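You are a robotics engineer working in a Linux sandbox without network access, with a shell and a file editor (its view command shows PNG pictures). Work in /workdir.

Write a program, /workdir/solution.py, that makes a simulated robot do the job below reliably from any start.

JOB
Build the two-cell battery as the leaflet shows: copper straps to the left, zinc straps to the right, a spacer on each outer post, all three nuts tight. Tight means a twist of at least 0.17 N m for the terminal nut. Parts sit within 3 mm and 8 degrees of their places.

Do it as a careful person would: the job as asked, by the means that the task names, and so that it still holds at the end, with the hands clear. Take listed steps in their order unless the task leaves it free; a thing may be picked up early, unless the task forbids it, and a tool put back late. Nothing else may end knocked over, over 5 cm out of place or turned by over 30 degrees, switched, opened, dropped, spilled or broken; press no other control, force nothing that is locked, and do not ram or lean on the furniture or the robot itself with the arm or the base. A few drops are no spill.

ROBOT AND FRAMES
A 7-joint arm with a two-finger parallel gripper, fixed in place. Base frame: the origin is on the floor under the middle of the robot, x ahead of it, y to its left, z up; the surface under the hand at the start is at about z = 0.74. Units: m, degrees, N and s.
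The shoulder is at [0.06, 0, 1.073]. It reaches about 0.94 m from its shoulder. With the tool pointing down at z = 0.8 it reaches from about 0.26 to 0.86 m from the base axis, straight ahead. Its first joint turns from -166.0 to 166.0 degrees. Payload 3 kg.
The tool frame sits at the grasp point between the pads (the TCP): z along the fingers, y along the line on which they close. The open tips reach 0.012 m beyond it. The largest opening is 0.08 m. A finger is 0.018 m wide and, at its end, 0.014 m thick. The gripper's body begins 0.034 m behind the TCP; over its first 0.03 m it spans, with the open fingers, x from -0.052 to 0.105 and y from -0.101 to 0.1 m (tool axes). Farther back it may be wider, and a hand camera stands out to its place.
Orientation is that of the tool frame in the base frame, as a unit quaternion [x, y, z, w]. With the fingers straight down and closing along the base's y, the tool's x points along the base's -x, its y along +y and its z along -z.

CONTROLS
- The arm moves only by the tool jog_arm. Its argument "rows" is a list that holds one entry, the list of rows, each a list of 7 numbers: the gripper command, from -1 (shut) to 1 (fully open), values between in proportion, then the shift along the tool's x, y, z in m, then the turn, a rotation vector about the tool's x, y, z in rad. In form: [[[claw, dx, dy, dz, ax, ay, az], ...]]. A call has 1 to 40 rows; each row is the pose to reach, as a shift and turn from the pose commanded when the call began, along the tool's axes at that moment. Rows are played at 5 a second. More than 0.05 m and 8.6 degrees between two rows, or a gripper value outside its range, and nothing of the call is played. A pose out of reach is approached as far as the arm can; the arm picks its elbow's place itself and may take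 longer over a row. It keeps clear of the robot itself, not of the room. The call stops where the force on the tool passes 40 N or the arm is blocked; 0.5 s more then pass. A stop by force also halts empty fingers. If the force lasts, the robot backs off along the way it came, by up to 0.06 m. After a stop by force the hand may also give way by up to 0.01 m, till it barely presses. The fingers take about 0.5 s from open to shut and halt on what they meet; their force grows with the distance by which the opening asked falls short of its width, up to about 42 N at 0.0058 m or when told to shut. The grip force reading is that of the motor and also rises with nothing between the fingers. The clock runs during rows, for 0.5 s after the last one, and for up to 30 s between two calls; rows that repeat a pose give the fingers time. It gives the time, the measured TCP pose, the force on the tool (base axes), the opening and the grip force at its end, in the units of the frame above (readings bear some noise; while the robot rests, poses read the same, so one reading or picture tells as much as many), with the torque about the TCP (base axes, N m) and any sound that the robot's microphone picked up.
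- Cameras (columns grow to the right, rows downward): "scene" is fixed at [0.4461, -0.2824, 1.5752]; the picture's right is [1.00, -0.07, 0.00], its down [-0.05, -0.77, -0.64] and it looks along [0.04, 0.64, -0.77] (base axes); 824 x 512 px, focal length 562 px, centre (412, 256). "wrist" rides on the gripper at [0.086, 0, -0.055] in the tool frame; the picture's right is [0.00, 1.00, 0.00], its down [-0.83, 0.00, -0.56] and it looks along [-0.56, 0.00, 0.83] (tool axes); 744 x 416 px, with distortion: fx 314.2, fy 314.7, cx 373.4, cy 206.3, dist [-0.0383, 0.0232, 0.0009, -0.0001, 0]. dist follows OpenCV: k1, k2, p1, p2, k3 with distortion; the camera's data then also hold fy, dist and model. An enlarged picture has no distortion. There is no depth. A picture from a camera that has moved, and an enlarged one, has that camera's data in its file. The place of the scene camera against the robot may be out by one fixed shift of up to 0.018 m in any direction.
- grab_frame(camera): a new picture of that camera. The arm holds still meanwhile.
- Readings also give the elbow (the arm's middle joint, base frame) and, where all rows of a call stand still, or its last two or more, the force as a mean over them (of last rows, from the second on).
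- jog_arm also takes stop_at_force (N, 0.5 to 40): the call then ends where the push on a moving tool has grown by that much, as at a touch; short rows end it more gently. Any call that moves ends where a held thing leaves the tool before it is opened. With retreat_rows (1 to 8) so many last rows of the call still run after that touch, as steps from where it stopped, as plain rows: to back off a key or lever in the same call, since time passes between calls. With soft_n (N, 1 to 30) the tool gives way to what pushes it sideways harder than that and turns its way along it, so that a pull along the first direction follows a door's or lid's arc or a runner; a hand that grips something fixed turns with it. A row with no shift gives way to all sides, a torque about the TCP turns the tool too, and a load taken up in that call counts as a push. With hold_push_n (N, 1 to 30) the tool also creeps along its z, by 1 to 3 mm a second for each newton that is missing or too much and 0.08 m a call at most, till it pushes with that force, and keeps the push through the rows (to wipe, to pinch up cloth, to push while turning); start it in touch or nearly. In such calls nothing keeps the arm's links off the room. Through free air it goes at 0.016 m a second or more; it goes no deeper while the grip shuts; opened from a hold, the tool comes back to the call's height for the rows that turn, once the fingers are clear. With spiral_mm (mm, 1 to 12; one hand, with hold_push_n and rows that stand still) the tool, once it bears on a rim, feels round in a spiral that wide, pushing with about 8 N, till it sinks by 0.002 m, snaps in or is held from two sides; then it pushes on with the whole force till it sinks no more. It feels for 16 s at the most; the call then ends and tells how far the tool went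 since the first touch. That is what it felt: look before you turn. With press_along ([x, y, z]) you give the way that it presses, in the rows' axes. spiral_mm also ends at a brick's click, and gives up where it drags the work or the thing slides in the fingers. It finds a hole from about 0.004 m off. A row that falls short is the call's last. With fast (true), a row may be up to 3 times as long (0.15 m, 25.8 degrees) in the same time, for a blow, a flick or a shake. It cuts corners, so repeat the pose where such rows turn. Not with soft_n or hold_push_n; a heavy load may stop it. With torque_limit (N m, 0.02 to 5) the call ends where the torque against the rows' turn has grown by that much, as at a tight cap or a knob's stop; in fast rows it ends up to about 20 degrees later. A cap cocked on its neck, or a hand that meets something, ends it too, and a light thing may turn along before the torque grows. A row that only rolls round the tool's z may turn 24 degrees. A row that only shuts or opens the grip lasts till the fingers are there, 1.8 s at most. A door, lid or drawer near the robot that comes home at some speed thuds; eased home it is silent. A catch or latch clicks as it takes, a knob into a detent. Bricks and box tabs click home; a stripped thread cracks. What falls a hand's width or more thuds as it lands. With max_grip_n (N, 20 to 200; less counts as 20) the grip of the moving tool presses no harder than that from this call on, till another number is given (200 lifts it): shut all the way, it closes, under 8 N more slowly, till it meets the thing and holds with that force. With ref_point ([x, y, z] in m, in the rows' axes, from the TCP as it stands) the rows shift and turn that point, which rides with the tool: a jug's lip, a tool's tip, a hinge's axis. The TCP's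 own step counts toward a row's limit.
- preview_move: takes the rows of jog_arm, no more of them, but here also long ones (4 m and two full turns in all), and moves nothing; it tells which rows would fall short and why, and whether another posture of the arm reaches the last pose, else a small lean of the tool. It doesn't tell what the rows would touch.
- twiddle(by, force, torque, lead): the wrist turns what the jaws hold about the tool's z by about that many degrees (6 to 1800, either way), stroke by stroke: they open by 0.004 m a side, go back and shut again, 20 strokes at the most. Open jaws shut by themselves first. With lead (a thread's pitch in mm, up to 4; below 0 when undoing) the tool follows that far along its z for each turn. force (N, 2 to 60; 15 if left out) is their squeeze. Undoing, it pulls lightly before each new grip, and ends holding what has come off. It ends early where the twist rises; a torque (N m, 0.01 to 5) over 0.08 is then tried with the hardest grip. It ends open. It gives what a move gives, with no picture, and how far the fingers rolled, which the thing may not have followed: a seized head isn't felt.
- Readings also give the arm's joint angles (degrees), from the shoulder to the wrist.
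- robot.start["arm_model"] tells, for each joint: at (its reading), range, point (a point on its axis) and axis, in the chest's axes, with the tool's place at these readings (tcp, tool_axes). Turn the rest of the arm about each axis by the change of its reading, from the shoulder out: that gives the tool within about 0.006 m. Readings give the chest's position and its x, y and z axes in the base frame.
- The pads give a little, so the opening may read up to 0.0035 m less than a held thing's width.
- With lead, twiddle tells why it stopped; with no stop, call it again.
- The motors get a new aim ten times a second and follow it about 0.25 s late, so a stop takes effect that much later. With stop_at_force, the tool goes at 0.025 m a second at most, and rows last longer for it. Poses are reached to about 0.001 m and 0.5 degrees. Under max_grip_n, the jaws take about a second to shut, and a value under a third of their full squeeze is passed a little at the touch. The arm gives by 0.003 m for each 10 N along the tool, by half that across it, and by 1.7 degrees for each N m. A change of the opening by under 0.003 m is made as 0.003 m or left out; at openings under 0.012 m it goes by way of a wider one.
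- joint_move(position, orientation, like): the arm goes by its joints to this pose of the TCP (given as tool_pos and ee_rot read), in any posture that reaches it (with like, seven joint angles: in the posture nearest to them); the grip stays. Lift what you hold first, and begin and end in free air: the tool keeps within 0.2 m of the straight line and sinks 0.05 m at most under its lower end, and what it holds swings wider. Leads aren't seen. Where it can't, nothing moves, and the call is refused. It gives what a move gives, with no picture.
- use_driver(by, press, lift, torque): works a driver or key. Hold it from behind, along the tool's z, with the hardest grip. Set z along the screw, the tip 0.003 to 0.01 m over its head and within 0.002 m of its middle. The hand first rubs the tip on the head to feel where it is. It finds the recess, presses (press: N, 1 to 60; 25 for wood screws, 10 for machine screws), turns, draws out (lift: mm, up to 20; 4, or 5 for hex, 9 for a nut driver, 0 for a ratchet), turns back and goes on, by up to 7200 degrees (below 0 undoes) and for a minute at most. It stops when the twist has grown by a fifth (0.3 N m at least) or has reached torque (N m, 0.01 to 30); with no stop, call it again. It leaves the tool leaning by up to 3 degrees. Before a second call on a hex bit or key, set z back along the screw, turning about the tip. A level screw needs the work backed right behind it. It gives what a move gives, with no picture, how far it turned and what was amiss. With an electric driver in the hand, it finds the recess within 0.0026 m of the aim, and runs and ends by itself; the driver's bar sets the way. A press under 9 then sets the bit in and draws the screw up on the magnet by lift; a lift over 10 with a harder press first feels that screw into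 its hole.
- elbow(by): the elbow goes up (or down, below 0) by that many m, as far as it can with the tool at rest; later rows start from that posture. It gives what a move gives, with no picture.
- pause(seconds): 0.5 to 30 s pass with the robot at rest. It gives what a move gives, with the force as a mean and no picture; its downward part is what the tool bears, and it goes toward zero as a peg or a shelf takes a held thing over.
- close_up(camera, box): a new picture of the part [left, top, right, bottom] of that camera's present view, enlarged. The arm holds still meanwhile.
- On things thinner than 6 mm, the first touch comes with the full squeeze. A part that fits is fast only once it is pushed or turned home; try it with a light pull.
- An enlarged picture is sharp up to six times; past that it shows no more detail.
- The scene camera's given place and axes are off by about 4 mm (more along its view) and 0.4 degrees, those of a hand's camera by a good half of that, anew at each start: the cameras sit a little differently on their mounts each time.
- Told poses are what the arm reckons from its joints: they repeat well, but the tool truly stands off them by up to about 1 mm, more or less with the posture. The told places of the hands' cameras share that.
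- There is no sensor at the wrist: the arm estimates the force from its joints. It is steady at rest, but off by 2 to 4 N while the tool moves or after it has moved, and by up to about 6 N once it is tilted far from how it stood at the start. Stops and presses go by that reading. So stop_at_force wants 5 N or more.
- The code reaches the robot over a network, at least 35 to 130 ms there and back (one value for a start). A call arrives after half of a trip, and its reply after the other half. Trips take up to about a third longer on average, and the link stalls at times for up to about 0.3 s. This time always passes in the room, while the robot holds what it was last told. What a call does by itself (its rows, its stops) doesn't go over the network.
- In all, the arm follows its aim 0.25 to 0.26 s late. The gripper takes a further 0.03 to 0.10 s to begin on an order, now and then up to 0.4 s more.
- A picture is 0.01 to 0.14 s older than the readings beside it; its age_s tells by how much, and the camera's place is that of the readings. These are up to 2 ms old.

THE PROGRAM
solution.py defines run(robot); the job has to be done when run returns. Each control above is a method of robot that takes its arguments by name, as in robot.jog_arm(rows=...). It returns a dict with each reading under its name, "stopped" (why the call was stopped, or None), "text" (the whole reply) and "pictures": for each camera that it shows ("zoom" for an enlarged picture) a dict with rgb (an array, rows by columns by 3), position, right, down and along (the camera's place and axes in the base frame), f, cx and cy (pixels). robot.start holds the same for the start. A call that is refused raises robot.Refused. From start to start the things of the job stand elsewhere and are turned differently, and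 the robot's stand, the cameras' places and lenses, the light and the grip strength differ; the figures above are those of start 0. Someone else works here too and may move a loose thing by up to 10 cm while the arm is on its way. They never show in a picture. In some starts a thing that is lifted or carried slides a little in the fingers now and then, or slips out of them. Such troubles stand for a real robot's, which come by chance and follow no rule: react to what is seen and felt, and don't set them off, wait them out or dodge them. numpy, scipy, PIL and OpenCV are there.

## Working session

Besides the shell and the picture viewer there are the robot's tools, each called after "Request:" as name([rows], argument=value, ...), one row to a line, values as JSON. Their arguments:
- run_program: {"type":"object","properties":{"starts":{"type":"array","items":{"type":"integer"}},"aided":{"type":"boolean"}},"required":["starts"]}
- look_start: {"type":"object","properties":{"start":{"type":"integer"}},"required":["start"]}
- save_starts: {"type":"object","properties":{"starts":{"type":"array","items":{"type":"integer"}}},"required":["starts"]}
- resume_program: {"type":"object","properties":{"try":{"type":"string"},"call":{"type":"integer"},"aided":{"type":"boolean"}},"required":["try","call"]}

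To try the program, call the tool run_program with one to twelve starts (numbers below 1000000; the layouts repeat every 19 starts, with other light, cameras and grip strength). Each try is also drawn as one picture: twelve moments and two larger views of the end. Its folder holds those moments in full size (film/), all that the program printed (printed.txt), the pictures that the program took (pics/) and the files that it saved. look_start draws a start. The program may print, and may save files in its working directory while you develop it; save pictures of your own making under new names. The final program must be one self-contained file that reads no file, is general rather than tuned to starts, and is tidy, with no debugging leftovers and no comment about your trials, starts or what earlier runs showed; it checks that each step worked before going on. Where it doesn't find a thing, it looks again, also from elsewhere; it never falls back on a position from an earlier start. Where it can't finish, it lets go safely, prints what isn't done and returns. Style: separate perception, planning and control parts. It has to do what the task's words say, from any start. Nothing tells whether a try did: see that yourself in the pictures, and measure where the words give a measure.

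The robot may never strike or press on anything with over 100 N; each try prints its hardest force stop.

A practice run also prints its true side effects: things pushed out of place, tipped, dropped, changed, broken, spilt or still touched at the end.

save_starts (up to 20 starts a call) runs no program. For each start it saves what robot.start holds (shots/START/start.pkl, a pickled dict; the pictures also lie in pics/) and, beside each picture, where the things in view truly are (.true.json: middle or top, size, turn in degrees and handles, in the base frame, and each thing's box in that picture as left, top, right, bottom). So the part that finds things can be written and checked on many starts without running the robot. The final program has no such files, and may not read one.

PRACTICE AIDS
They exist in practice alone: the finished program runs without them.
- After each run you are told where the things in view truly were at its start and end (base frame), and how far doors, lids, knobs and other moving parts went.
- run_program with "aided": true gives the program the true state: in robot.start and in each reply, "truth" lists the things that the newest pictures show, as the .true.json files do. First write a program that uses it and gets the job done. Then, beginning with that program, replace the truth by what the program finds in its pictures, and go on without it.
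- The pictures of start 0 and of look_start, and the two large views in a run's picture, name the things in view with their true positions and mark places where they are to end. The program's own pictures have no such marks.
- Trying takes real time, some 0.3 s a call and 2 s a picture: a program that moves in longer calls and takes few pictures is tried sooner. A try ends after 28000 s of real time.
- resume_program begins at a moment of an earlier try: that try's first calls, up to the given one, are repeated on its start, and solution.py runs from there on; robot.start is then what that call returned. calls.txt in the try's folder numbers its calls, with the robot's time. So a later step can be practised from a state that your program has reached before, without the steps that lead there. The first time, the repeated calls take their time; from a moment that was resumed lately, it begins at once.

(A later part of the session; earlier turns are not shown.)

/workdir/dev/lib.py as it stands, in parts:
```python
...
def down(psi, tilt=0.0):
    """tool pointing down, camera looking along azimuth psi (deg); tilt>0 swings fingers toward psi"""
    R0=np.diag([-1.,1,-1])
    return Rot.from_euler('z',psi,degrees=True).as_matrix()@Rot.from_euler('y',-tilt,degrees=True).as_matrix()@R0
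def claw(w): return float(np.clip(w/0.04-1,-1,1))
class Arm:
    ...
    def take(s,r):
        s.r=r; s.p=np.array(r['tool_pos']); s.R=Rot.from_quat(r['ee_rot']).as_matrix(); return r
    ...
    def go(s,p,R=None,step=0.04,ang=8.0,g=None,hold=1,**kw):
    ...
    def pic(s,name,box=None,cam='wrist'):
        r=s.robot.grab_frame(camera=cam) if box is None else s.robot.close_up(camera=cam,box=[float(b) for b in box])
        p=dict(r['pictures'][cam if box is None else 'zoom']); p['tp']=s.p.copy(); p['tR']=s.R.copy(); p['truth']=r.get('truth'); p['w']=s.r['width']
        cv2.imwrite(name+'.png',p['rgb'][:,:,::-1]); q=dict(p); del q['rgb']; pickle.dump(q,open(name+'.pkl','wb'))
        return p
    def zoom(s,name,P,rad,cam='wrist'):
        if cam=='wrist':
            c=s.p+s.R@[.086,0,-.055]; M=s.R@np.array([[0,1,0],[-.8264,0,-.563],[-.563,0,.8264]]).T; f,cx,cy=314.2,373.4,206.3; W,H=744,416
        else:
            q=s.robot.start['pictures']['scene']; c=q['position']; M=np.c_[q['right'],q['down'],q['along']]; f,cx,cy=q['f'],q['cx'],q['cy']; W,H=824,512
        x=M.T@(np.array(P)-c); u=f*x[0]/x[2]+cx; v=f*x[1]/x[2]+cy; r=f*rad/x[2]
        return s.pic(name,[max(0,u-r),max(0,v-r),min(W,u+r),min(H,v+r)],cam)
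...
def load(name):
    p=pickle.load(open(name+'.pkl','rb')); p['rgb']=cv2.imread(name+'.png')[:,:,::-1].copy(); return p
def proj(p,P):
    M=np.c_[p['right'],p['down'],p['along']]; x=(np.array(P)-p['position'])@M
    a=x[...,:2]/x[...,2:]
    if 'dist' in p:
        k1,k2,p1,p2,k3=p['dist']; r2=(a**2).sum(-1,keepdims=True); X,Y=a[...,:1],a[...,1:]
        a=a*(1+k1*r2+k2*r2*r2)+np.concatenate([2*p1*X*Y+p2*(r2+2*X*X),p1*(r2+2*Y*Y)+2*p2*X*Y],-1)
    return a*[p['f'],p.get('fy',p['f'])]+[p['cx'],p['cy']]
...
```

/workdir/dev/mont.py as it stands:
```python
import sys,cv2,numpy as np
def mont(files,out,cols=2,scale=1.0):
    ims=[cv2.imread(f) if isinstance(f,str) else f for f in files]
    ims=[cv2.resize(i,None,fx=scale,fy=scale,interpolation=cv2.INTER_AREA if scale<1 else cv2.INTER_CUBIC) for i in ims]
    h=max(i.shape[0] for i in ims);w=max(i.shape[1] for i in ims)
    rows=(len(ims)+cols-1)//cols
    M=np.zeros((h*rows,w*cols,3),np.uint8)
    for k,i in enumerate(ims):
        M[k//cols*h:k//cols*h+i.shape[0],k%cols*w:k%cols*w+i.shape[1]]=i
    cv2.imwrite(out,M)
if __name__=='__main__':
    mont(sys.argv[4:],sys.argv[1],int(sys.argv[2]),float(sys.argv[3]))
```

```bash
cd /workdir/runs/006_start0; sed -e "s/\[\"joints allow a turn about the tool's z of\"\] \[\]//; s/ j \[[^]]*\]//; s/'size': \[[^]]*\], //g; s/'name': //g; s/'centre': //g; s/'foot_top_z': //g" log.txt > l2.txt; sed -n '1,20p' l2.txt | cut -c1-200; echo ...; tail -n 62 l2.txt | cut -c1-330
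```

```text
go t=2.0 [0.373  0.368  1.0844] err mm [ 0.4 -0.2 -0.2] ang 0.12 F [0.2, -0.2, -0.9] w 0.0799 0.0 None 
go t=3.9 [0.373 0.368 0.848] err mm [-0.3  0.1  0.3] ang 0.14 F [-0.4, 0.6, 0.1] w 0.0799 0.1 None 
go t=5.0 [0.373 0.368 0.818] err mm [ 0.  -0.1 -0.3] ang 0.14 F [-0.2, 1.2, -0.5] w 0.0799 0.0 None 
go t=6.0 [0.373 0.368 0.818] err mm [ 0.  -0.1 -0.2] ang 0.14 F [-0.5, 0.9, -0.6] w 0.0799 0.0 None 
go t=7.5 [0.373 0.368 0.798] err mm [0.  0.5 0.2] ang 0.46 F [0.1, 1.4, -0.1] w 0.0799 0.2 None 
grip -1 9.5 0.0588 20.8 [-0.1, 1.4, -0.2] None
go t=11.9 [0.373 0.368 0.94 ] err mm [0.4 0.2 0. ] ang 0.34 F [0.1, 1.5, -0.9] w 0.0588 20.4 None 
go t=15.2 [0.5283 0.3463 0.94  ] err mm [0.1 0.3 0.5] ang 0.47 F [-1.5, 1.2, -1.1] w 0.0583 19.9 None 
go t=16.6 [0.5283 0.3463 0.825 ] err mm [-0.2  0.2 -0.2] ang 0.26 F [0.0, 1.5, -1.5] w 0.0583 19.6 None 
go t=17.5 [0.5283 0.3463 0.825 ] err mm [-0.2  0.2  0.3] ang 0.34 F [-0.1, -0.1, -2.5] w 0.0583 19.4 None 
go t=18.7 [0.5283 0.3463 0.825 ] err mm [ 0.  -0.1 -0.2] ang 0.49 F [-0.1, 0.0, -2.0] w 0.0583 19.8 None 
go t=20.2 [0.5283 0.3463 0.808 ] err mm [ 0.7 -0.3  8.4] ang 0.38 F [-0.5, 0.3, 0.9] w 0.0583 19.4 stopped in row 4: the force on the tool changed by as much as was asked; the commanded pose now lies 
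grip 0.875 21.2 0.0754 0.1 [0.3, 1.2, 0.0] None
go t=22.8 [0.5283 0.3463 0.96  ] err mm [ 0.1 -0.6 -0.1] ang 0.28 F [0.7, 0.3, -1.4] w 0.0754 0.1 None 
[{'battery jar', [0.529, 0.346, 0.781], 'yaw': 23.0, 'tilt': 0, [0.752, 0.81]}]
go t=26.0 [0.354  0.496  0.9599] err mm [ 0.1  0.7 -0.6] ang 0.26 F [0.4, 0.9, -0.2] w 0.0799 0.1 None 
go t=27.4 [0.354 0.496 0.848] err mm [ 0.3  0.3 -0.2] ang 0.32 F [0.6, 0.6, -0.4] w 0.0799 0.0 None 
go t=28.5 [0.354 0.496 0.818] err mm [-0.7 -0.1 -0.2] ang 0.24 F [-0.2, 0.9, -0.2] w 0.0799 0.1 None 
go t=29.5 [0.354 0.496 0.818] err mm [ 0.6 -0.2  0.1] ang 0.40 F [0.1, 0.7, -0.5] w 0.0799 0.1 None 
go t=30.5 [0.354 0.496 0.818] err mm [0.  0.3 0.4] ang 0.54 F [0.5, 1.0, -2.0] w 0.0799 0.0 None 
...
grip -0.25 179.0 0.03 0.2 [-0.2, 0.7, -0.5] None
go t=180.4 [0.4929 0.3817 0.96  ] err mm [-0.3  0.1  0.2] ang 0.21 F [-0.6, 1.4, -1.1] w 0.03 0.1 None 
[{'copper sleeve', [0.516, 0.358, 0.801], 'yaw': -44.0, 'tilt': 0, [0.756, 0.846]}, {'spacer washer', [0.494, 0.38, 0.848], 'yaw': -56.0, 'tilt': 0, [0.846, 0.85]}]
go t=182.7 [0.545  0.119  0.9602] err mm [-0.4 -0.4 -0.2] ang 0.33 F [0.1, 2.1, 0.2] w 0.0341 0.0 None 
go t=184.3 [0.545  0.119  0.8165] err mm [ 0.2 -0.9  0.4] ang 0.35 F [-1.7, 1.4, -1.5] w 0.0341 0.0 None 
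go t=185.4 [0.545  0.119  0.7865] err mm [-0.1  0.3 -0.9] ang 0.30 F [-0.2, 1.5, 0.6] w 0.0341 0.0 None 
go t=186.4 [0.545  0.119  0.7865] err mm [-0.3  0.5  0.3] ang 0.53 F [-0.2, 1.7, -0.6] w 0.0341 0.0 None 
go t=187.4 [0.545  0.119  0.7865] err mm [-0.2 -0.7  0.2] ang 0.35 F [-0.1, 2.1, -0.1] w 0.0341 0.0 None 
go t=188.9 [0.545  0.119  0.7665] err mm [-0.1  0.1  0. ] ang 0.42 F [-0.3, 1.2, 0.1] w 0.0341 0.1 None 
grip -1 190.5 0.019 20.4 [-0.4, 1.2, -0.1] None
go t=192.7 [0.545 0.119 0.9  ] err mm [ 0.8 -0.5  0.1] ang 0.26 F [-0.3, 0.7, -1.3] w 0.019 20.1 None 
go t=194.4 [0.6344 0.2402 0.9001] err mm [-0.1  1.1 -0.3] ang 0.47 F [0.0, 0.2, 0.1] w 0.019 19.6 None 
go t=195.4 [0.6344 0.2402 0.8765] err mm [ 0.  -0.4  0.5] ang 0.36 F [0.8, 1.1, -0.6] w 0.019 19.3 None 
go t=196.4 [0.6344 0.2402 0.8765] err mm [0.  0.3 0.5] ang 0.24 F [0.0, 1.1, -1.3] w 0.019 19.7 None 
go t=197.3 [0.6344 0.2402 0.8765] err mm [ 0.   0.1 -0.5] ang 0.24 F [-0.2, 1.4, -0.9] w 0.019 19.9 None 
go t=198.6 [0.6344 0.2402 0.8545] err mm [ 0.  -0.1 15.9] ang 0.35 F [-0.5, 0.8, -0.1] w 0.019 20.1 stopped in row 3: the force on the tool changed by as much as was asked; the commanded pose now lies on the row's line, as far along as the tool got ["joints allow a turn about the tool's z of", 'stopped in row 3'] []
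grip -0.25 199.8 0.03 0.1 [-0.5, 0.6, -1.1] None
go t=201.2 [0.6344 0.2402 0.96  ] err mm [-0.3 -0.4  0.4] ang 0.23 F [0.0, 1.5, -1.3] w 0.03 0.1 None 
[{'spacer washer', [0.635, 0.24, 0.844], 'yaw': -53.0, 'tilt': 0, [0.842, 0.846]}]
go t=204.1 [0.7372 0.147  0.99  ] err mm [ 0.4 -0.1 -0.6] ang 0.11 F [0.2, 0.8, -2.3] w 0.0329 0.1 None 
go t=205.5 [0.7372 0.147  0.894 ] err mm [ 0.4  0.2 -0.6] ang 0.19 F [0.7, -0.2, -0.7] w 0.0329 0.0 None 
go t=206.5 [0.7372 0.147  0.864 ] err mm [-0.5  0.4  0.9] ang 0.28 F [-0.4, 0.4, -1.7] w 0.0329 0.0 None 
go t=207.5 [0.7372 0.147  0.864 ] err mm [ 0.4  0.2 -0.3] ang 0.28 F [-0.8, 0.4, -1.1] w 0.0329 0.0 None 
go t=208.5 [0.7372 0.147  0.864 ] err mm [ 0.6 -0.7 -0.3] ang 0.19 F [-0.2, 0.3, -0.3] w 0.0329 0.1 None 
go t=210.1 [0.7372 0.147  0.844 ] err mm [-0.3  0.7  0.5] ang 0.39 F [0.4, -0.1, 0.8] w 0.0329 0.2 None 
grip -1 211.8 0.0137 17.2 [0.4, -0.2, 0.4] None
go t=214.2 [0.7372 0.147  0.99  ] err mm [ 0.1 -0.5 -0.3] ang 0.36 F [0.2, 1.5, -3.8] w 0.0137 17.3 None 
go t=216.8 [0.5283 0.3463 0.9897] err mm [-1.1 -0.4 -1.3] ang 0.53 F [-0.4, 0.4, -2.2] w 0.0137 17.4 None 
go t=218.2 [0.5283 0.3463 0.884 ] err mm [-0.1 -0.3  0.4] ang 0.29 F [-1.4, 0.0, -2.2] w 0.0137 17.6 None 
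go t=219.2 [0.5283 0.3463 0.884 ] err mm [ 0.1  0.2 -0.1] ang 0.60 F [0.4, 1.3, -0.8] w 0.0137 17.3 None 
go t=221.0 [0.5283 0.3463 0.857 ] err mm [ 0.   0.7 11.3] ang 0.39 F [0.0, 0.8, -2.1] w 0.0137 17.1 stopped in row 6: the force on the tool changed by as much as was asked; the commanded pose now lies on the row's line, as far along as the tool got ["joints allow a turn about the tool's z of", 'stopped in row 6'] []
grip -0.375 222.2 0.0247 0.2 [0.1, 0.6, -1.3] None
go t=223.5 [0.5283 0.3463 0.96  ] err mm [-0.9 -0.9  0.6] ang 0.66 F [0.6, 1.0, -0.9] w 0.0247 0.1 None 
[{'battery jar', [0.529, 0.345, 0.781], 'yaw': 23.0, 'tilt': 0, [0.752, 0.81]}, {'copper sleeve', [0.517, 0.357, 0.801], 'yaw': -45.0, 'tilt': 0, [0.756, 0.846]}, {'porous pot', [0.532, 0.343, 0.797], 'yaw': 136.0, 'tilt': 1, [0.756, 0.839]}, {'zinc rod', [0.56, 0.325, 0.812], 'yaw': -33.0, 'tilt': 2, [0.759, 0.866]}]
go t=226.0 [0.7812 0.175  0.99  ] err mm [ 0.1 -0.3 -1.4] ang 0.57 F [-0.2, 1.4, 0.0] w 0.0317 0.1 None 
go t=227.4 [0.7812 0.175  0.894 ] err mm [0.6 0.5 0. ] ang 0.11 F [-1.0, 1.1, -1.1] w 0.0317 0.0 None 
go t=228.5 [0.7812 0.175  0.864 ] err mm [-0.1 -0.5  0.2] ang 0.15 F [-0.3, -0.8, 0.0] w 0.0317 0.0 None 
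go t=229.4 [0.7812 0.175  0.864 ] err mm [0.5 0.7 0.2] ang 0.25 F [0.9, 0.3, -0.1] w 0.0317 0.0 None 
go t=230.4 [0.7812 0.175  0.864 ] err mm [-0.  -0.7  0. ] ang 0.28 F [-0.9, 1.6, 0.0] w 0.0317 0.0 None 
go t=232.0 [0.7812 0.175  0.844 ] err mm [ 0.2  0.1 -0.3] ang 0.28 F [-0.2, 1.7, -0.3] w 0.0317 0.0 None 
grip -1 233.8 0.0139 17.1 [-0.3, 2.0, -0.3] None
go t=235.2 [0.7812 0.175  0.99  ] err mm [ -0.4  -0.1 -52.5] ang 0.31 F [0.6, 1.1, -1.2] w 0.0 29.2 stopped in row 6: the held thing left the tool; the commanded pose is now the measured one ["joints allow a turn about the tool's z of", 'stopped in row 6'] []
go t=237.3 [0.599  0.2756 0.9375] err mm [-0.1  0.1  0.2] ang 0.24 F [-0.1, 1.1, -0.3] w 0.0 29.6 None 
go t=238.5 [0.599  0.2756 0.884 ] err mm [ 0.3  0.4 -0.6] ang 0.37 F [-0.1, 1.1, 0.0] w 0.0 29.3 None 
go t=239.5 [0.599  0.2756 0.884 ] err mm [-0.1 -0.8 -0.3] ang 0.24 F [0.5, 1.7, -1.5] w 0.0 29.6 None 
go t=240.5 [0.599  0.2756 0.884 ] err mm [0.3 0.5 0.5] ang 0.40 F [0.3, 1.4, -0.6] w 0.0 29.5 None 
go t=242.6 [0.599  0.2756 0.857 ] err mm [-0.1  0.3 -0.1] ang 0.37 F [-0.6, 1.6, 0.0] w 0.0 29.1 None 
grip -0.375 243.8 0.025 0.0 [-0.4, 1.6, -0.1] None
go t=245.2 [0.599  0.2756 0.96  ] err mm [-0.7 -0.1  0.7] ang 0.36 F [-0.1, 0.8, 0.0] w 0.025 0.1 None 
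[{'battery jar', [0.599, 0.275, 0.781], 'yaw': -147.0, 'tilt': 0, [0.752, 0.81]}, {'copper sleeve', [0.587, 0.288, 0.801], 'yaw': -45.0, 'tilt': 0, [0.756, 0.846]}, {'porous pot', [0.601, 0.274, 0.797], 'yaw': 28.0, 'tilt': 0, [0.756, 0.838]}]
go t=248.4 [0.451  0.307  0.9607] err mm [ 0.5 -0.3 -1.3] ang 0.42 F [0.2, 0.8, -0.3] w 0.0401 0.1 None 
go t=250.0 [0.451  0.307  0.8055] err mm [ 0.1 -0.2 -0.2] ang 0.18 F [0.7, 1.6, -0.9] w 0.0401 0.1 None 
go t=251.1 [0.451  0.307  0.7755] err mm [ 0.5 -0.1  0.5] ang 0.18 F [-0.8, 0.1, -0.8] w 0.0401 0.0 None 
go t=252.1 [0.451  0.307  0.7755] err mm [ 0.6 -0.1  0.2] ang 0.13 F [-1.6, 0.2, -0.9] w 0.0401 0.1 None 
go t=253.1 [0.451  0.307  0.7755] err mm [-0.5  0.3 -0.1] ang 0.33 F [0.1, -0.3, -1.4] w 0.0401 0.2 None 
go t=254.7 [0.451  0.307  0.7555] err mm [-0.5  0.4 -0.2] ang 0.21 F [0.1, 1.2, -0.1] w 0.0401 0.1 None 
grip -1 256.4 0.0221 20.7 [0.1, 1.2, -0.3] None
go t=258.9 [0.451 0.307 0.91 ] err mm [-0.3 -0.2  0.5] ang 0.21 F [-0.4, 0.6, -1.3] w 0.0221 20.8 None 
go t=260.4 [0.5636 0.311  0.91  ] err mm [-0.3 -0.7 -0.4] ang 0.35 F [-0.3, 0.7, -0.4] w 0.0221 20.5 None 
go t=261.3 [0.5636 0.311  0.8805] err mm [-0.3  0.8  0.5] ang 0.45 F [0.1, 0.5, -1.4] w 0.0221 20.9 None 
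go t=262.3 [0.5636 0.311  0.8805] err mm [ 1.  -0.3  0.1] ang 0.35 F [0.0, 0.5, -1.0] w 0.0221 20.3 None 
go t=263.3 [0.5636 0.311  0.8805] err mm [-0.1 -0.3  0. ] ang 0.21 F [0.7, 0.7, -0.9] w 0.0221 20.3 None 
```

View /workdir/runs/006_start0/film.png

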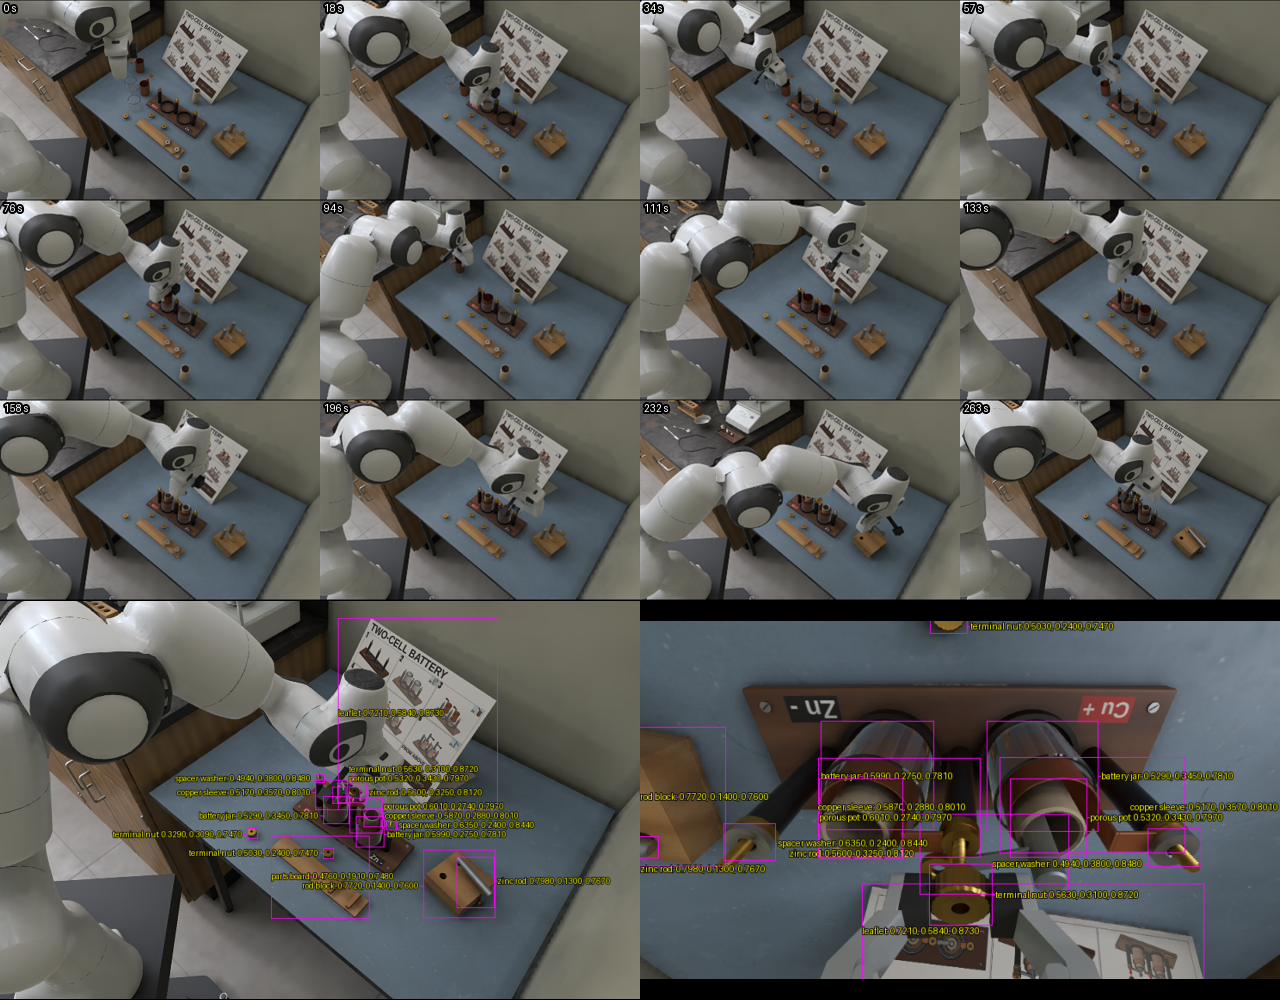

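```bash
cd /workdir/runs/006_start0; python3 ../../dev/mont.py /tmp/a.png 3 0.8 jar0_held.png jar0_in.png jar0_sc.png sl0_held.png sl0_over.png sl0_sc.png pot0_held.png wa1_held.png wa1_in.png rod0_held.png rod0_over.png rod0_in.png; grep -n stopped l2.txt | cut -c1-130
```

```text
12:go t=20.2 [0.5283 0.3463 0.808 ] err mm [ 0.7 -0.3  8.4] ang 0.38 F [-0.5, 0.3, 0.9] w 0.0583 19.4 stopped in row 4: the force 
28:go t=44.6 [0.599  0.2756 0.808 ] err mm [0.2 0.2 8.2] ang 0.31 F [0.4, 0.8, 0.2] w 0.0576 18.0 stopped in row 4: the force on t
46:go t=79.9 [0.5283 0.3463 0.823 ] err mm [ 1.  -0.3 19.8] ang 0.34 F [0.0, -0.3, 1.1] w 0.0487 16.2 stopped in row 4: the force 
62:go t=105.1 [0.599  0.2756 0.823 ] err mm [-0.3  0.2  2.1] ang 0.38 F [0.7, 1.3, -0.2] w 0.0487 16.4 stopped in row 7: the force
78:go t=129.9 [0.5283 0.3463 0.838 ] err mm [0.4 0.1 1.8] ang 0.16 F [-1.0, 1.0, -0.8] w 0.0334 20.8 stopped in row 6: the force o
94:go t=155.4 [0.599  0.2756 0.838 ] err mm [ 0.5 -0.3  2.1] ang 0.42 F [0.0, -0.5, 0.8] w 0.0326 18.6 stopped in row 6: the force
110:go t=177.8 [0.4929 0.3817 0.8585] err mm [-0.   0.2 11.4] ang 0.35 F [-0.2, 0.9, -0.4] w 0.0192 19.6 stopped in row 4: the for
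126:go t=198.6 [0.6344 0.2402 0.8545] err mm [ 0.  -0.1 15.9] ang 0.35 F [-0.5, 0.8, -0.1] w 0.019 20.1 stopped in row 3: the forc
141:go t=221.0 [0.5283 0.3463 0.857 ] err mm [ 0.   0.7 11.3] ang 0.39 F [0.0, 0.8, -2.1] w 0.0137 17.1 stopped in row 6: the forc
152:go t=235.2 [0.7812 0.175  0.99  ] err mm [ -0.4  -0.1 -52.5] ang 0.31 F [0.6, 1.1, -1.2] w 0.0 29.2 stopped in row 6: the held
```

View /tmp/a.png

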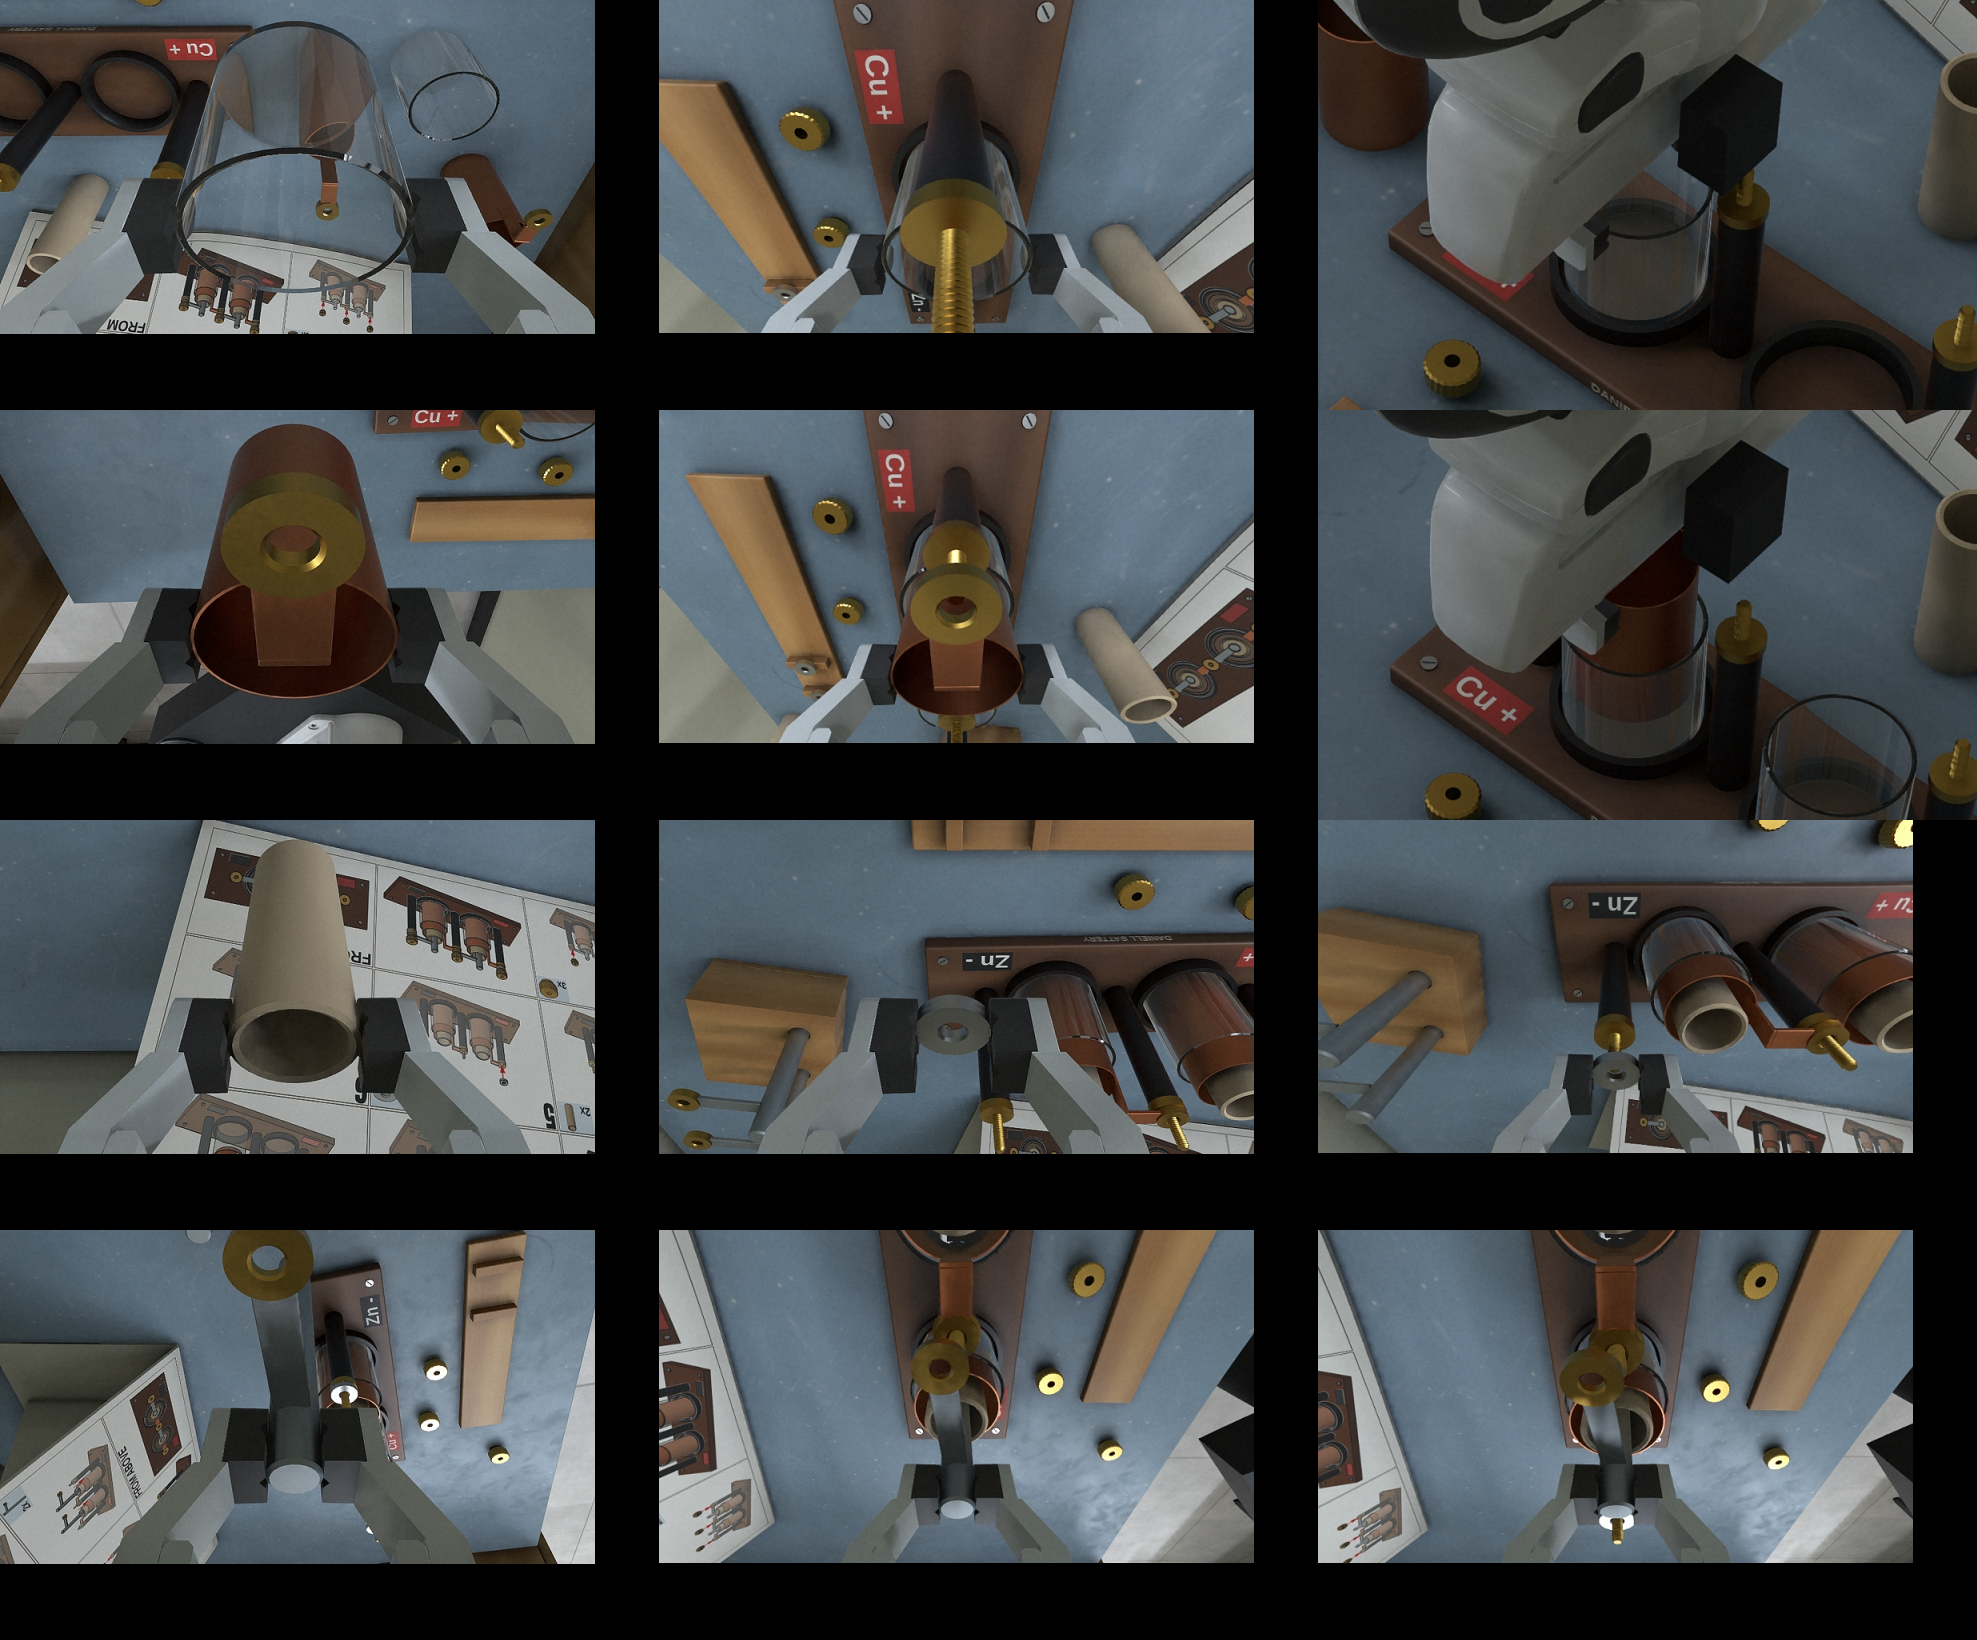

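```bash
cd /workdir
cat > solution.py <<'E'
import sys; sys.path.insert(0,'/workdir/dev')
from lib import *
def run(robot):
    sys.stdout=open('log.txt','w',buffering=1)
    a=Arm(robot); a.g=-1
    C=np.array([.56364,.31096,0])
    def show(r):
        a.take(r); print({k:v for k,v in r.items() if k not in('text','pictures','truth','joint angles','elbow','chest position','chest axes',"joints allow a turn about the tool's z of")})
    def nut(n): print([t for t in a.pic(n,[250,200,500,416])['truth'] if t['name']=='terminal nut' and t['centre'][2]>.8])
    nut('n0')
    show(robot.jog_arm(rows=[[[-1,0,0,0,0,0,0]]*10],hold_push_n=6,spiral_mm=3))
    nut('n1')
    show(robot.twiddle(by=360,force=15,lead=1.0,torque=0.2))
    nut('n2')
    for i in range(3):
        show(robot.twiddle(by=1800,force=15,lead=1.0,torque=0.2))
        nut(f'n{3+i}')
        if 'twist' in a.r['text']: break
    a.g=claw(.04); a.go(a.p+[0,0,.1])
    # hand shape: side views for the scene camera
    S=robot.start.get('pictures',{}).get('scene')
    cam=np.array([0.4461,-0.2824,1.5752]); P=np.array([.62,.15,1.10]); d=P-cam; d/=np.linalg.norm(d)
    robot.start.setdefault('pictures',{})['scene']=robot.grab_frame(camera='scene')['pictures']['scene']
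    y=d; x=np.cross(y,[0,0,-1]); x/=np.linalg.norm(x); z=np.cross(x,y)
    if x[0]>0: x,y=-x,-y
    a.g=1; a.go(P,down(0)); a.go(P,np.c_[x,y,z]); a.zoom('h0',P-z*.07,.11,'scene')
    a.go(P,down(0)); 
    x=-d; y=np.cross([0,0,-1],x); y/=np.linalg.norm(y); z=np.cross(x,y)
    a.go(P,down(75)); a.go(P,np.c_[x,y,z]); a.zoom('h1',P-z*.07,.11,'scene')
    a.go(P,down(75));a.go(P,down(-20)); a.go(P,np.c_[-x,-y,z]); a.zoom('h2',P-z*.07,.11,'scene')
E
```

```text
(no output)
```

Request:
resume_program(try="006_start0", call=225, aided=true)

```text
start 0: the program ran to its end; ended at 446 s after 22 calls; force stops 0; side effects: none; picture: runs/007_start0/film.png
truly, at the start (base frame, m): battery jar middle [0.373, 0.368, 0.769], turned 110.0 degrees; copper sleeve middle [0.436, 0.468, 0.785], turned -138.0 degrees; porous pot middle [0.671, 0.38, 0.781], turned -132.0 degrees; zinc rod middle [0.751, 0.125, 0.797], turned -58.0 degrees; spacer washer middle [0.511, 0.155, 0.758], turned -46.0 degrees; battery jar middle [0.354, 0.496, 0.769], turned -52.0 degrees; copper sleeve middle [0.387, 0.617, 0.785], turned 36.0 degrees; porous pot middle [0.56, 0.009, 0.781], turned 111.0 degrees; zinc rod middle [0.795, 0.153, 0.797], turned -58.0 degrees; spacer washer middle [0.545, 0.119, 0.758], turned -46.0 degrees; terminal nut middle [0.451, 0.307, 0.747], turned 159.0 degrees; terminal nut middle [0.329, 0.309, 0.747], turned 9.0 degrees; terminal nut middle [0.503, 0.24, 0.747], turned 42.0 degrees; parts board middle [0.476, 0.191, 0.748], turned -46.0 degrees
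truly, at the end (base frame, m): battery jar middle [0.529, 0.345, 0.781], turned 23.0 degrees; copper sleeve middle [0.517, 0.357, 0.801], turned -45.0 degrees; porous pot middle [0.532, 0.343, 0.797], turned 136.0 degrees; zinc rod middle [0.56, 0.328, 0.812], turned -24.0 degrees; spacer washer middle [0.494, 0.38, 0.848], turned -56.0 degrees; battery jar middle [0.599, 0.275, 0.781], turned -147.0 degrees; copper sleeve middle [0.587, 0.287, 0.801], turned -45.0 degrees; porous pot middle [0.601, 0.274, 0.797], turned 28.0 degrees; zinc rod middle [0.798, 0.13, 0.767], turned -70.0 degrees; spacer washer middle [0.635, 0.24, 0.844], turned -53.0 degrees; terminal nut middle [0.564, 0.31, 0.857], turned 165.0 degrees; terminal nut middle [0.329, 0.309, 0.747], turned 9.0 degrees; terminal nut middle [0.503, 0.24, 0.747], turned 42.0 degrees; rod block middle [0.772, 0.14, 0.76], turned -57.0 degrees; parts board middle [0.476, 0.191, 0.748], turned -46.0 degrees
truly, parts that move: lab balance side door slides from 0 (shut) to 108 (open) mm: 0 at the start, 0 to 0 on the way, 0 at the end
```

```bash
cd /workdir/runs/007_start0; cut -c1-700 log.txt | head -14; python3 ../../dev/mont.py /tmp/a.png 2 1 h0.png h1.png h2.png n1.png; python3 - <<'E'
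import sys; sys.path.insert(0,'/workdir/dev')
from lib import *
from mont import mont
ims=[]
for n,ax in (('h0',0),('h1',1),('h2',1)):
    p=load(n); im=p['rgb'][:,:,::-1].copy(); im=np.clip(im*1.8,0,255).astype(np.uint8)
    e=p['tR'][:,ax]; z=p['tR'][:,2]
    for a in np.arange(-.12,.1201,.02):
        A,B=proj(p,[p['tp']+a*e+.02*z,p['tp']+a*e-.18*z]); cv2.line(im,tuple(A.astype(int)),tuple(B.astype(int)),(0,255,0) if abs(a)>.001 else (0,0,255),1); cv2.putText(im,'%d'%round(a*1e3),tuple(A.astype(int)),0,.4,(0,255,255))
    for b in np.arange(-.18,.021,.02):
        A,B=proj(p,[p['tp']+b*z-.12*e,p['tp']+b*z+.12*e]); cv2.line(im,tuple(A.astype(int)),tuple(B.astype(int)),(0,255,0) if abs(b)>.001 else (0,0,255),1); cv2.putText(im,'%d'%round(b*1e3),tuple(B.astype(int)),0,.4,(0,255,255))
    ims.append(im)
mont(ims+['n1.png'],'/tmp/a.png',2)
E
```

```text
[{'name': 'terminal nut', 'centre': [0.563, 0.31, 0.872], 'size': [0.023, 0.023, 0.014], 'yaw': 159.0, 'tilt': 0, 'foot_top_z': [0.865, 0.879]}]
{'stopped': 'stopped in row 10: it sank and bears again, or is held from two sides; the commanded pose is now the measured one', 't': 269.0, 'tool_pos': [0.564, 0.3103, 0.8715], 'ee_rot': [-0.386, 0.923, 0.001, 0.003], 'wrist_force': [0.0, 1.7, 1.2], 'mean force': [0.82, 0.52, 5.19], 'moment': [-0.26, 0.01, 0.11], 'width': 0.0221, 'grip_force': 20.9, 'the tool went since the first touch': [0.0, 0.0, -0.0001], 'stopped in row 10': 'it sank and bears again, or is held from two sides; the commanded pose is now the measured one'}
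[{'name': 'terminal nut', 'centre': [0.564, 0.31, 0.863], 'size': [0.023, 0.023, 0.014], 'yaw': 158.0, 'tilt': 0, 'foot_top_z': [0.856, 0.87]}]
{'stopped': None, 't': 296.4, 'tool_pos': [0.564, 0.3103, 0.8697], 'ee_rot': [-0.382, 0.924, -0.001, 0.003], 'wrist_force': [0.8, 0.0, -1.3], 'mean force': [0.6, 0.38, -1.11], 'moment': [-0.15, 0.05, 0.06], 'width': 0.035, 'grip_force': 0.1, 'fingers rolled': 360.0, 'strokes': 4}
[{'name': 'terminal nut', 'centre': [0.564, 0.31, 0.862], 'size': [0.023, 0.023, 0.014], 'yaw': 159.0, 'tilt': 0, 'foot_top_z': [0.855, 0.869]}]
{'stopped': None, 't': 358.0, 'tool_pos': [0.564, 0.3106, 0.8666], 'ee_rot': [0.799, 0.601, -0.001, -0.002], 'wrist_force': [0.0, 1.1, -0.5], 'mean force': [-0.23, 1.06, -0.54], 'moment': [-0.14, -0.1, 0.06], 'width': 0.0348, 'grip_force': 0.0, 'fingers rolled': 1050.0, 'strokes': 7}
[{'name': 'terminal nut', 'centre': [0.564, 0.31, 0.859], 'size': [0.023, 0.023, 0.014], 'yaw': -168.0, 'tilt': 0, 'foot_top_z': [0.852, 0.866]}]
{'stopped': 'the twist at the wrist rose to the torque asked for', 't': 423.4, 'tool_pos': [0.5643, 0.3105, 0.8642], 'ee_rot': [-0.672, 0.74, -0.002, -0.003], 'wrist_force': [0.3, 1.7, -1.1], 'mean force': [0.38, 1.47, -1.08], 'moment': [-0.1, -0.03, -0.05], 'width': 0.0343, 'grip_force': 0.1, 'fingers rolled': 760.0, 'strokes': 7}
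[{'name': 'terminal nut', 'centre': [0.564, 0.31, 0.857], 'size': [0.023, 0.023, 0.014], 'yaw': 165.0, 'tilt': 0, 'foot_top_z': [0.85, 0.864]}]
go t=424.9 [0.5643 0.3105 0.9642] err mm [-1.  -0.2 -0.1] ang 0.16 F [-0.3, 1.7, -1.8] w 0.0403 0.1 j [29.1, 14.4, 2.7, 116.2, -1.4, 49.7, -51.9] None ["joints allow a turn about the tool's z of"] []
go t=428.0 [0.62 0.15 1.1 ] err mm [0.7 0.2 0.5] ang 0.36 F [-0.4, 1.1, -0.6] w 0.0799 0.0 j [23.2, 4.6, -8.5, 108.4, 0.8, 67.1, 14.1] None ["joints allow a turn about the tool's z of"] []
go t=430.2 [0.62 0.15 1.1 ] err mm [0.5 0.2 0.1] ang 0.40 F [0.2, 1.6, -3.1] w 0.0799 0.1 j [33.4, 26.6, -9.5, 80.2, -27.1, 107.0, 45.8] None ["joints allow a turn about the tool's z of"] []
go t=432.4 [0.62 0.15 1.1 ] err mm [ 0.6 -0.4 -0.6] ang 0.28 F [-0.7, 1.5, 0.2] w 0.0799 0.0 j [21.8, 4.6, -7.1, 108.5, 0.6, 67.2, 14.4] None ["joints allow a turn about the tool's z of"] []
go t=435.3 [0.62 0.15 1.1 ] err mm [0.  0.3 0.2] ang 0.26 F [-0.6, 0.9, -0.6] w 0.0799 0.0 j [18.8, 4.4, -4.0, 108.6, 0.5, 67.1, -60.3] None ["joints allow a turn about the tool's z of"] []
```

View /tmp/a.png

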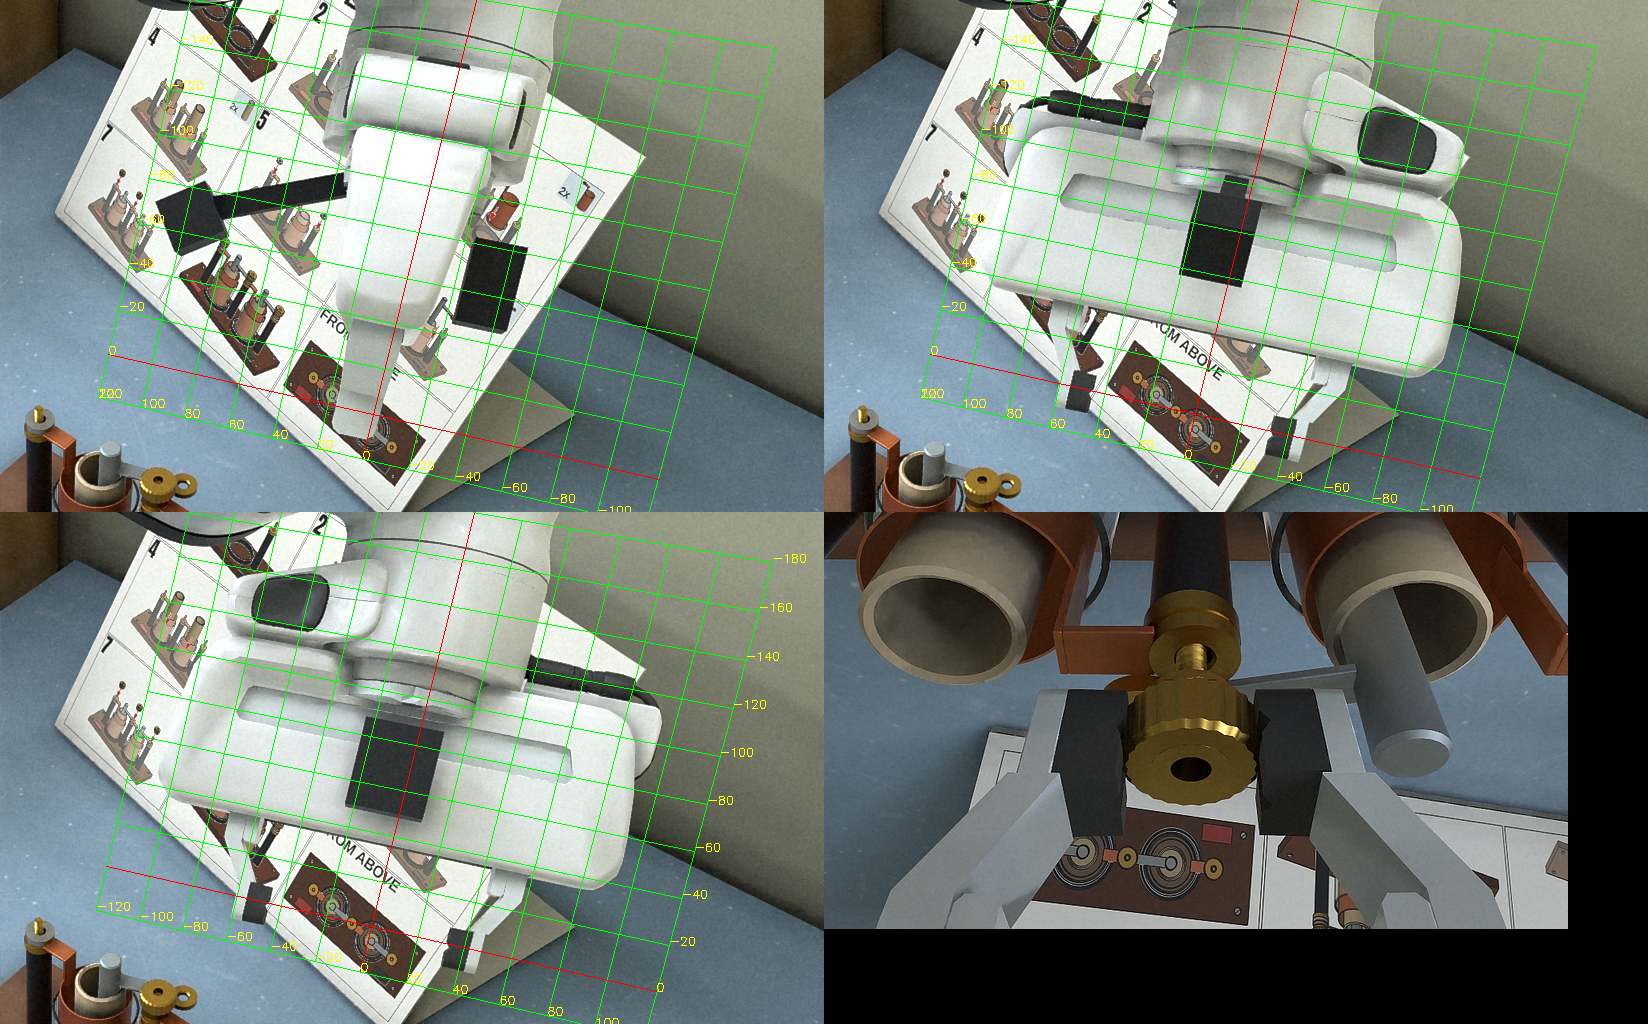

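```bash
cd /workdir
cat runs/007_start0/calls.txt | sed -n '1,3p;222,240p'
cat > solution.py <<'E'
import sys,time; sys.path.insert(0,'/workdir/dev')
from lib import *
def run(robot):
    sys.stdout=open('log.txt','w',buffering=1)
    a=Arm(robot); a.g=-1
    def show(r):
        a.take(r); print({k:v for k,v in r.items() if k not in('text','pictures','truth','joint angles','elbow','chest position','chest axes',"joints allow a turn about the tool's z of",'ee_rot','wrist_force','tool_pos','mean force')}, 'psi %.1f'%np.degrees(np.arctan2(-a.R[1,0],-a.R[0,0])))
    def nut(n): print([(t['yaw'],t['foot_top_z']) for t in a.pic(n,[250,200,500,416])['truth'] if t['name']=='terminal nut' and t['centre'][2]>.8])
    show(robot.pause(seconds=0.5))
    show(robot.jog_arm(rows=[[[-1,0,0,0,0,0,0]]],max_grip_n=200))
    for i in range(24):
        show(robot.jog_arm(rows=[[[-1,0,0,0,0,0,np.radians(1+(i>9)*3)*k] for k in (1,2,2,2)]]))
        if i%3==0: nut('n')
E
```

```text
1 2.0 s jog_arm
2 3.9 s jog_arm
3 4.0 s grab_frame
222 261.3 s jog_arm
223 262.3 s jog_arm
224 263.3 s jog_arm
225 263.4 s close_up
226 263.5 s close_up
227 269.0 s jog_arm
228 269.1 s close_up
229 296.4 s twiddle
230 296.4 s close_up
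231 358.0 s twiddle
232 358.1 s close_up
233 423.4 s twiddle
234 423.5 s close_up
235 424.9 s jog_arm
236 425.0 s grab_frame
237 428.0 s jog_arm
238 430.2 s jog_arm
239 430.2 s close_up
240 432.4 s jog_arm
```

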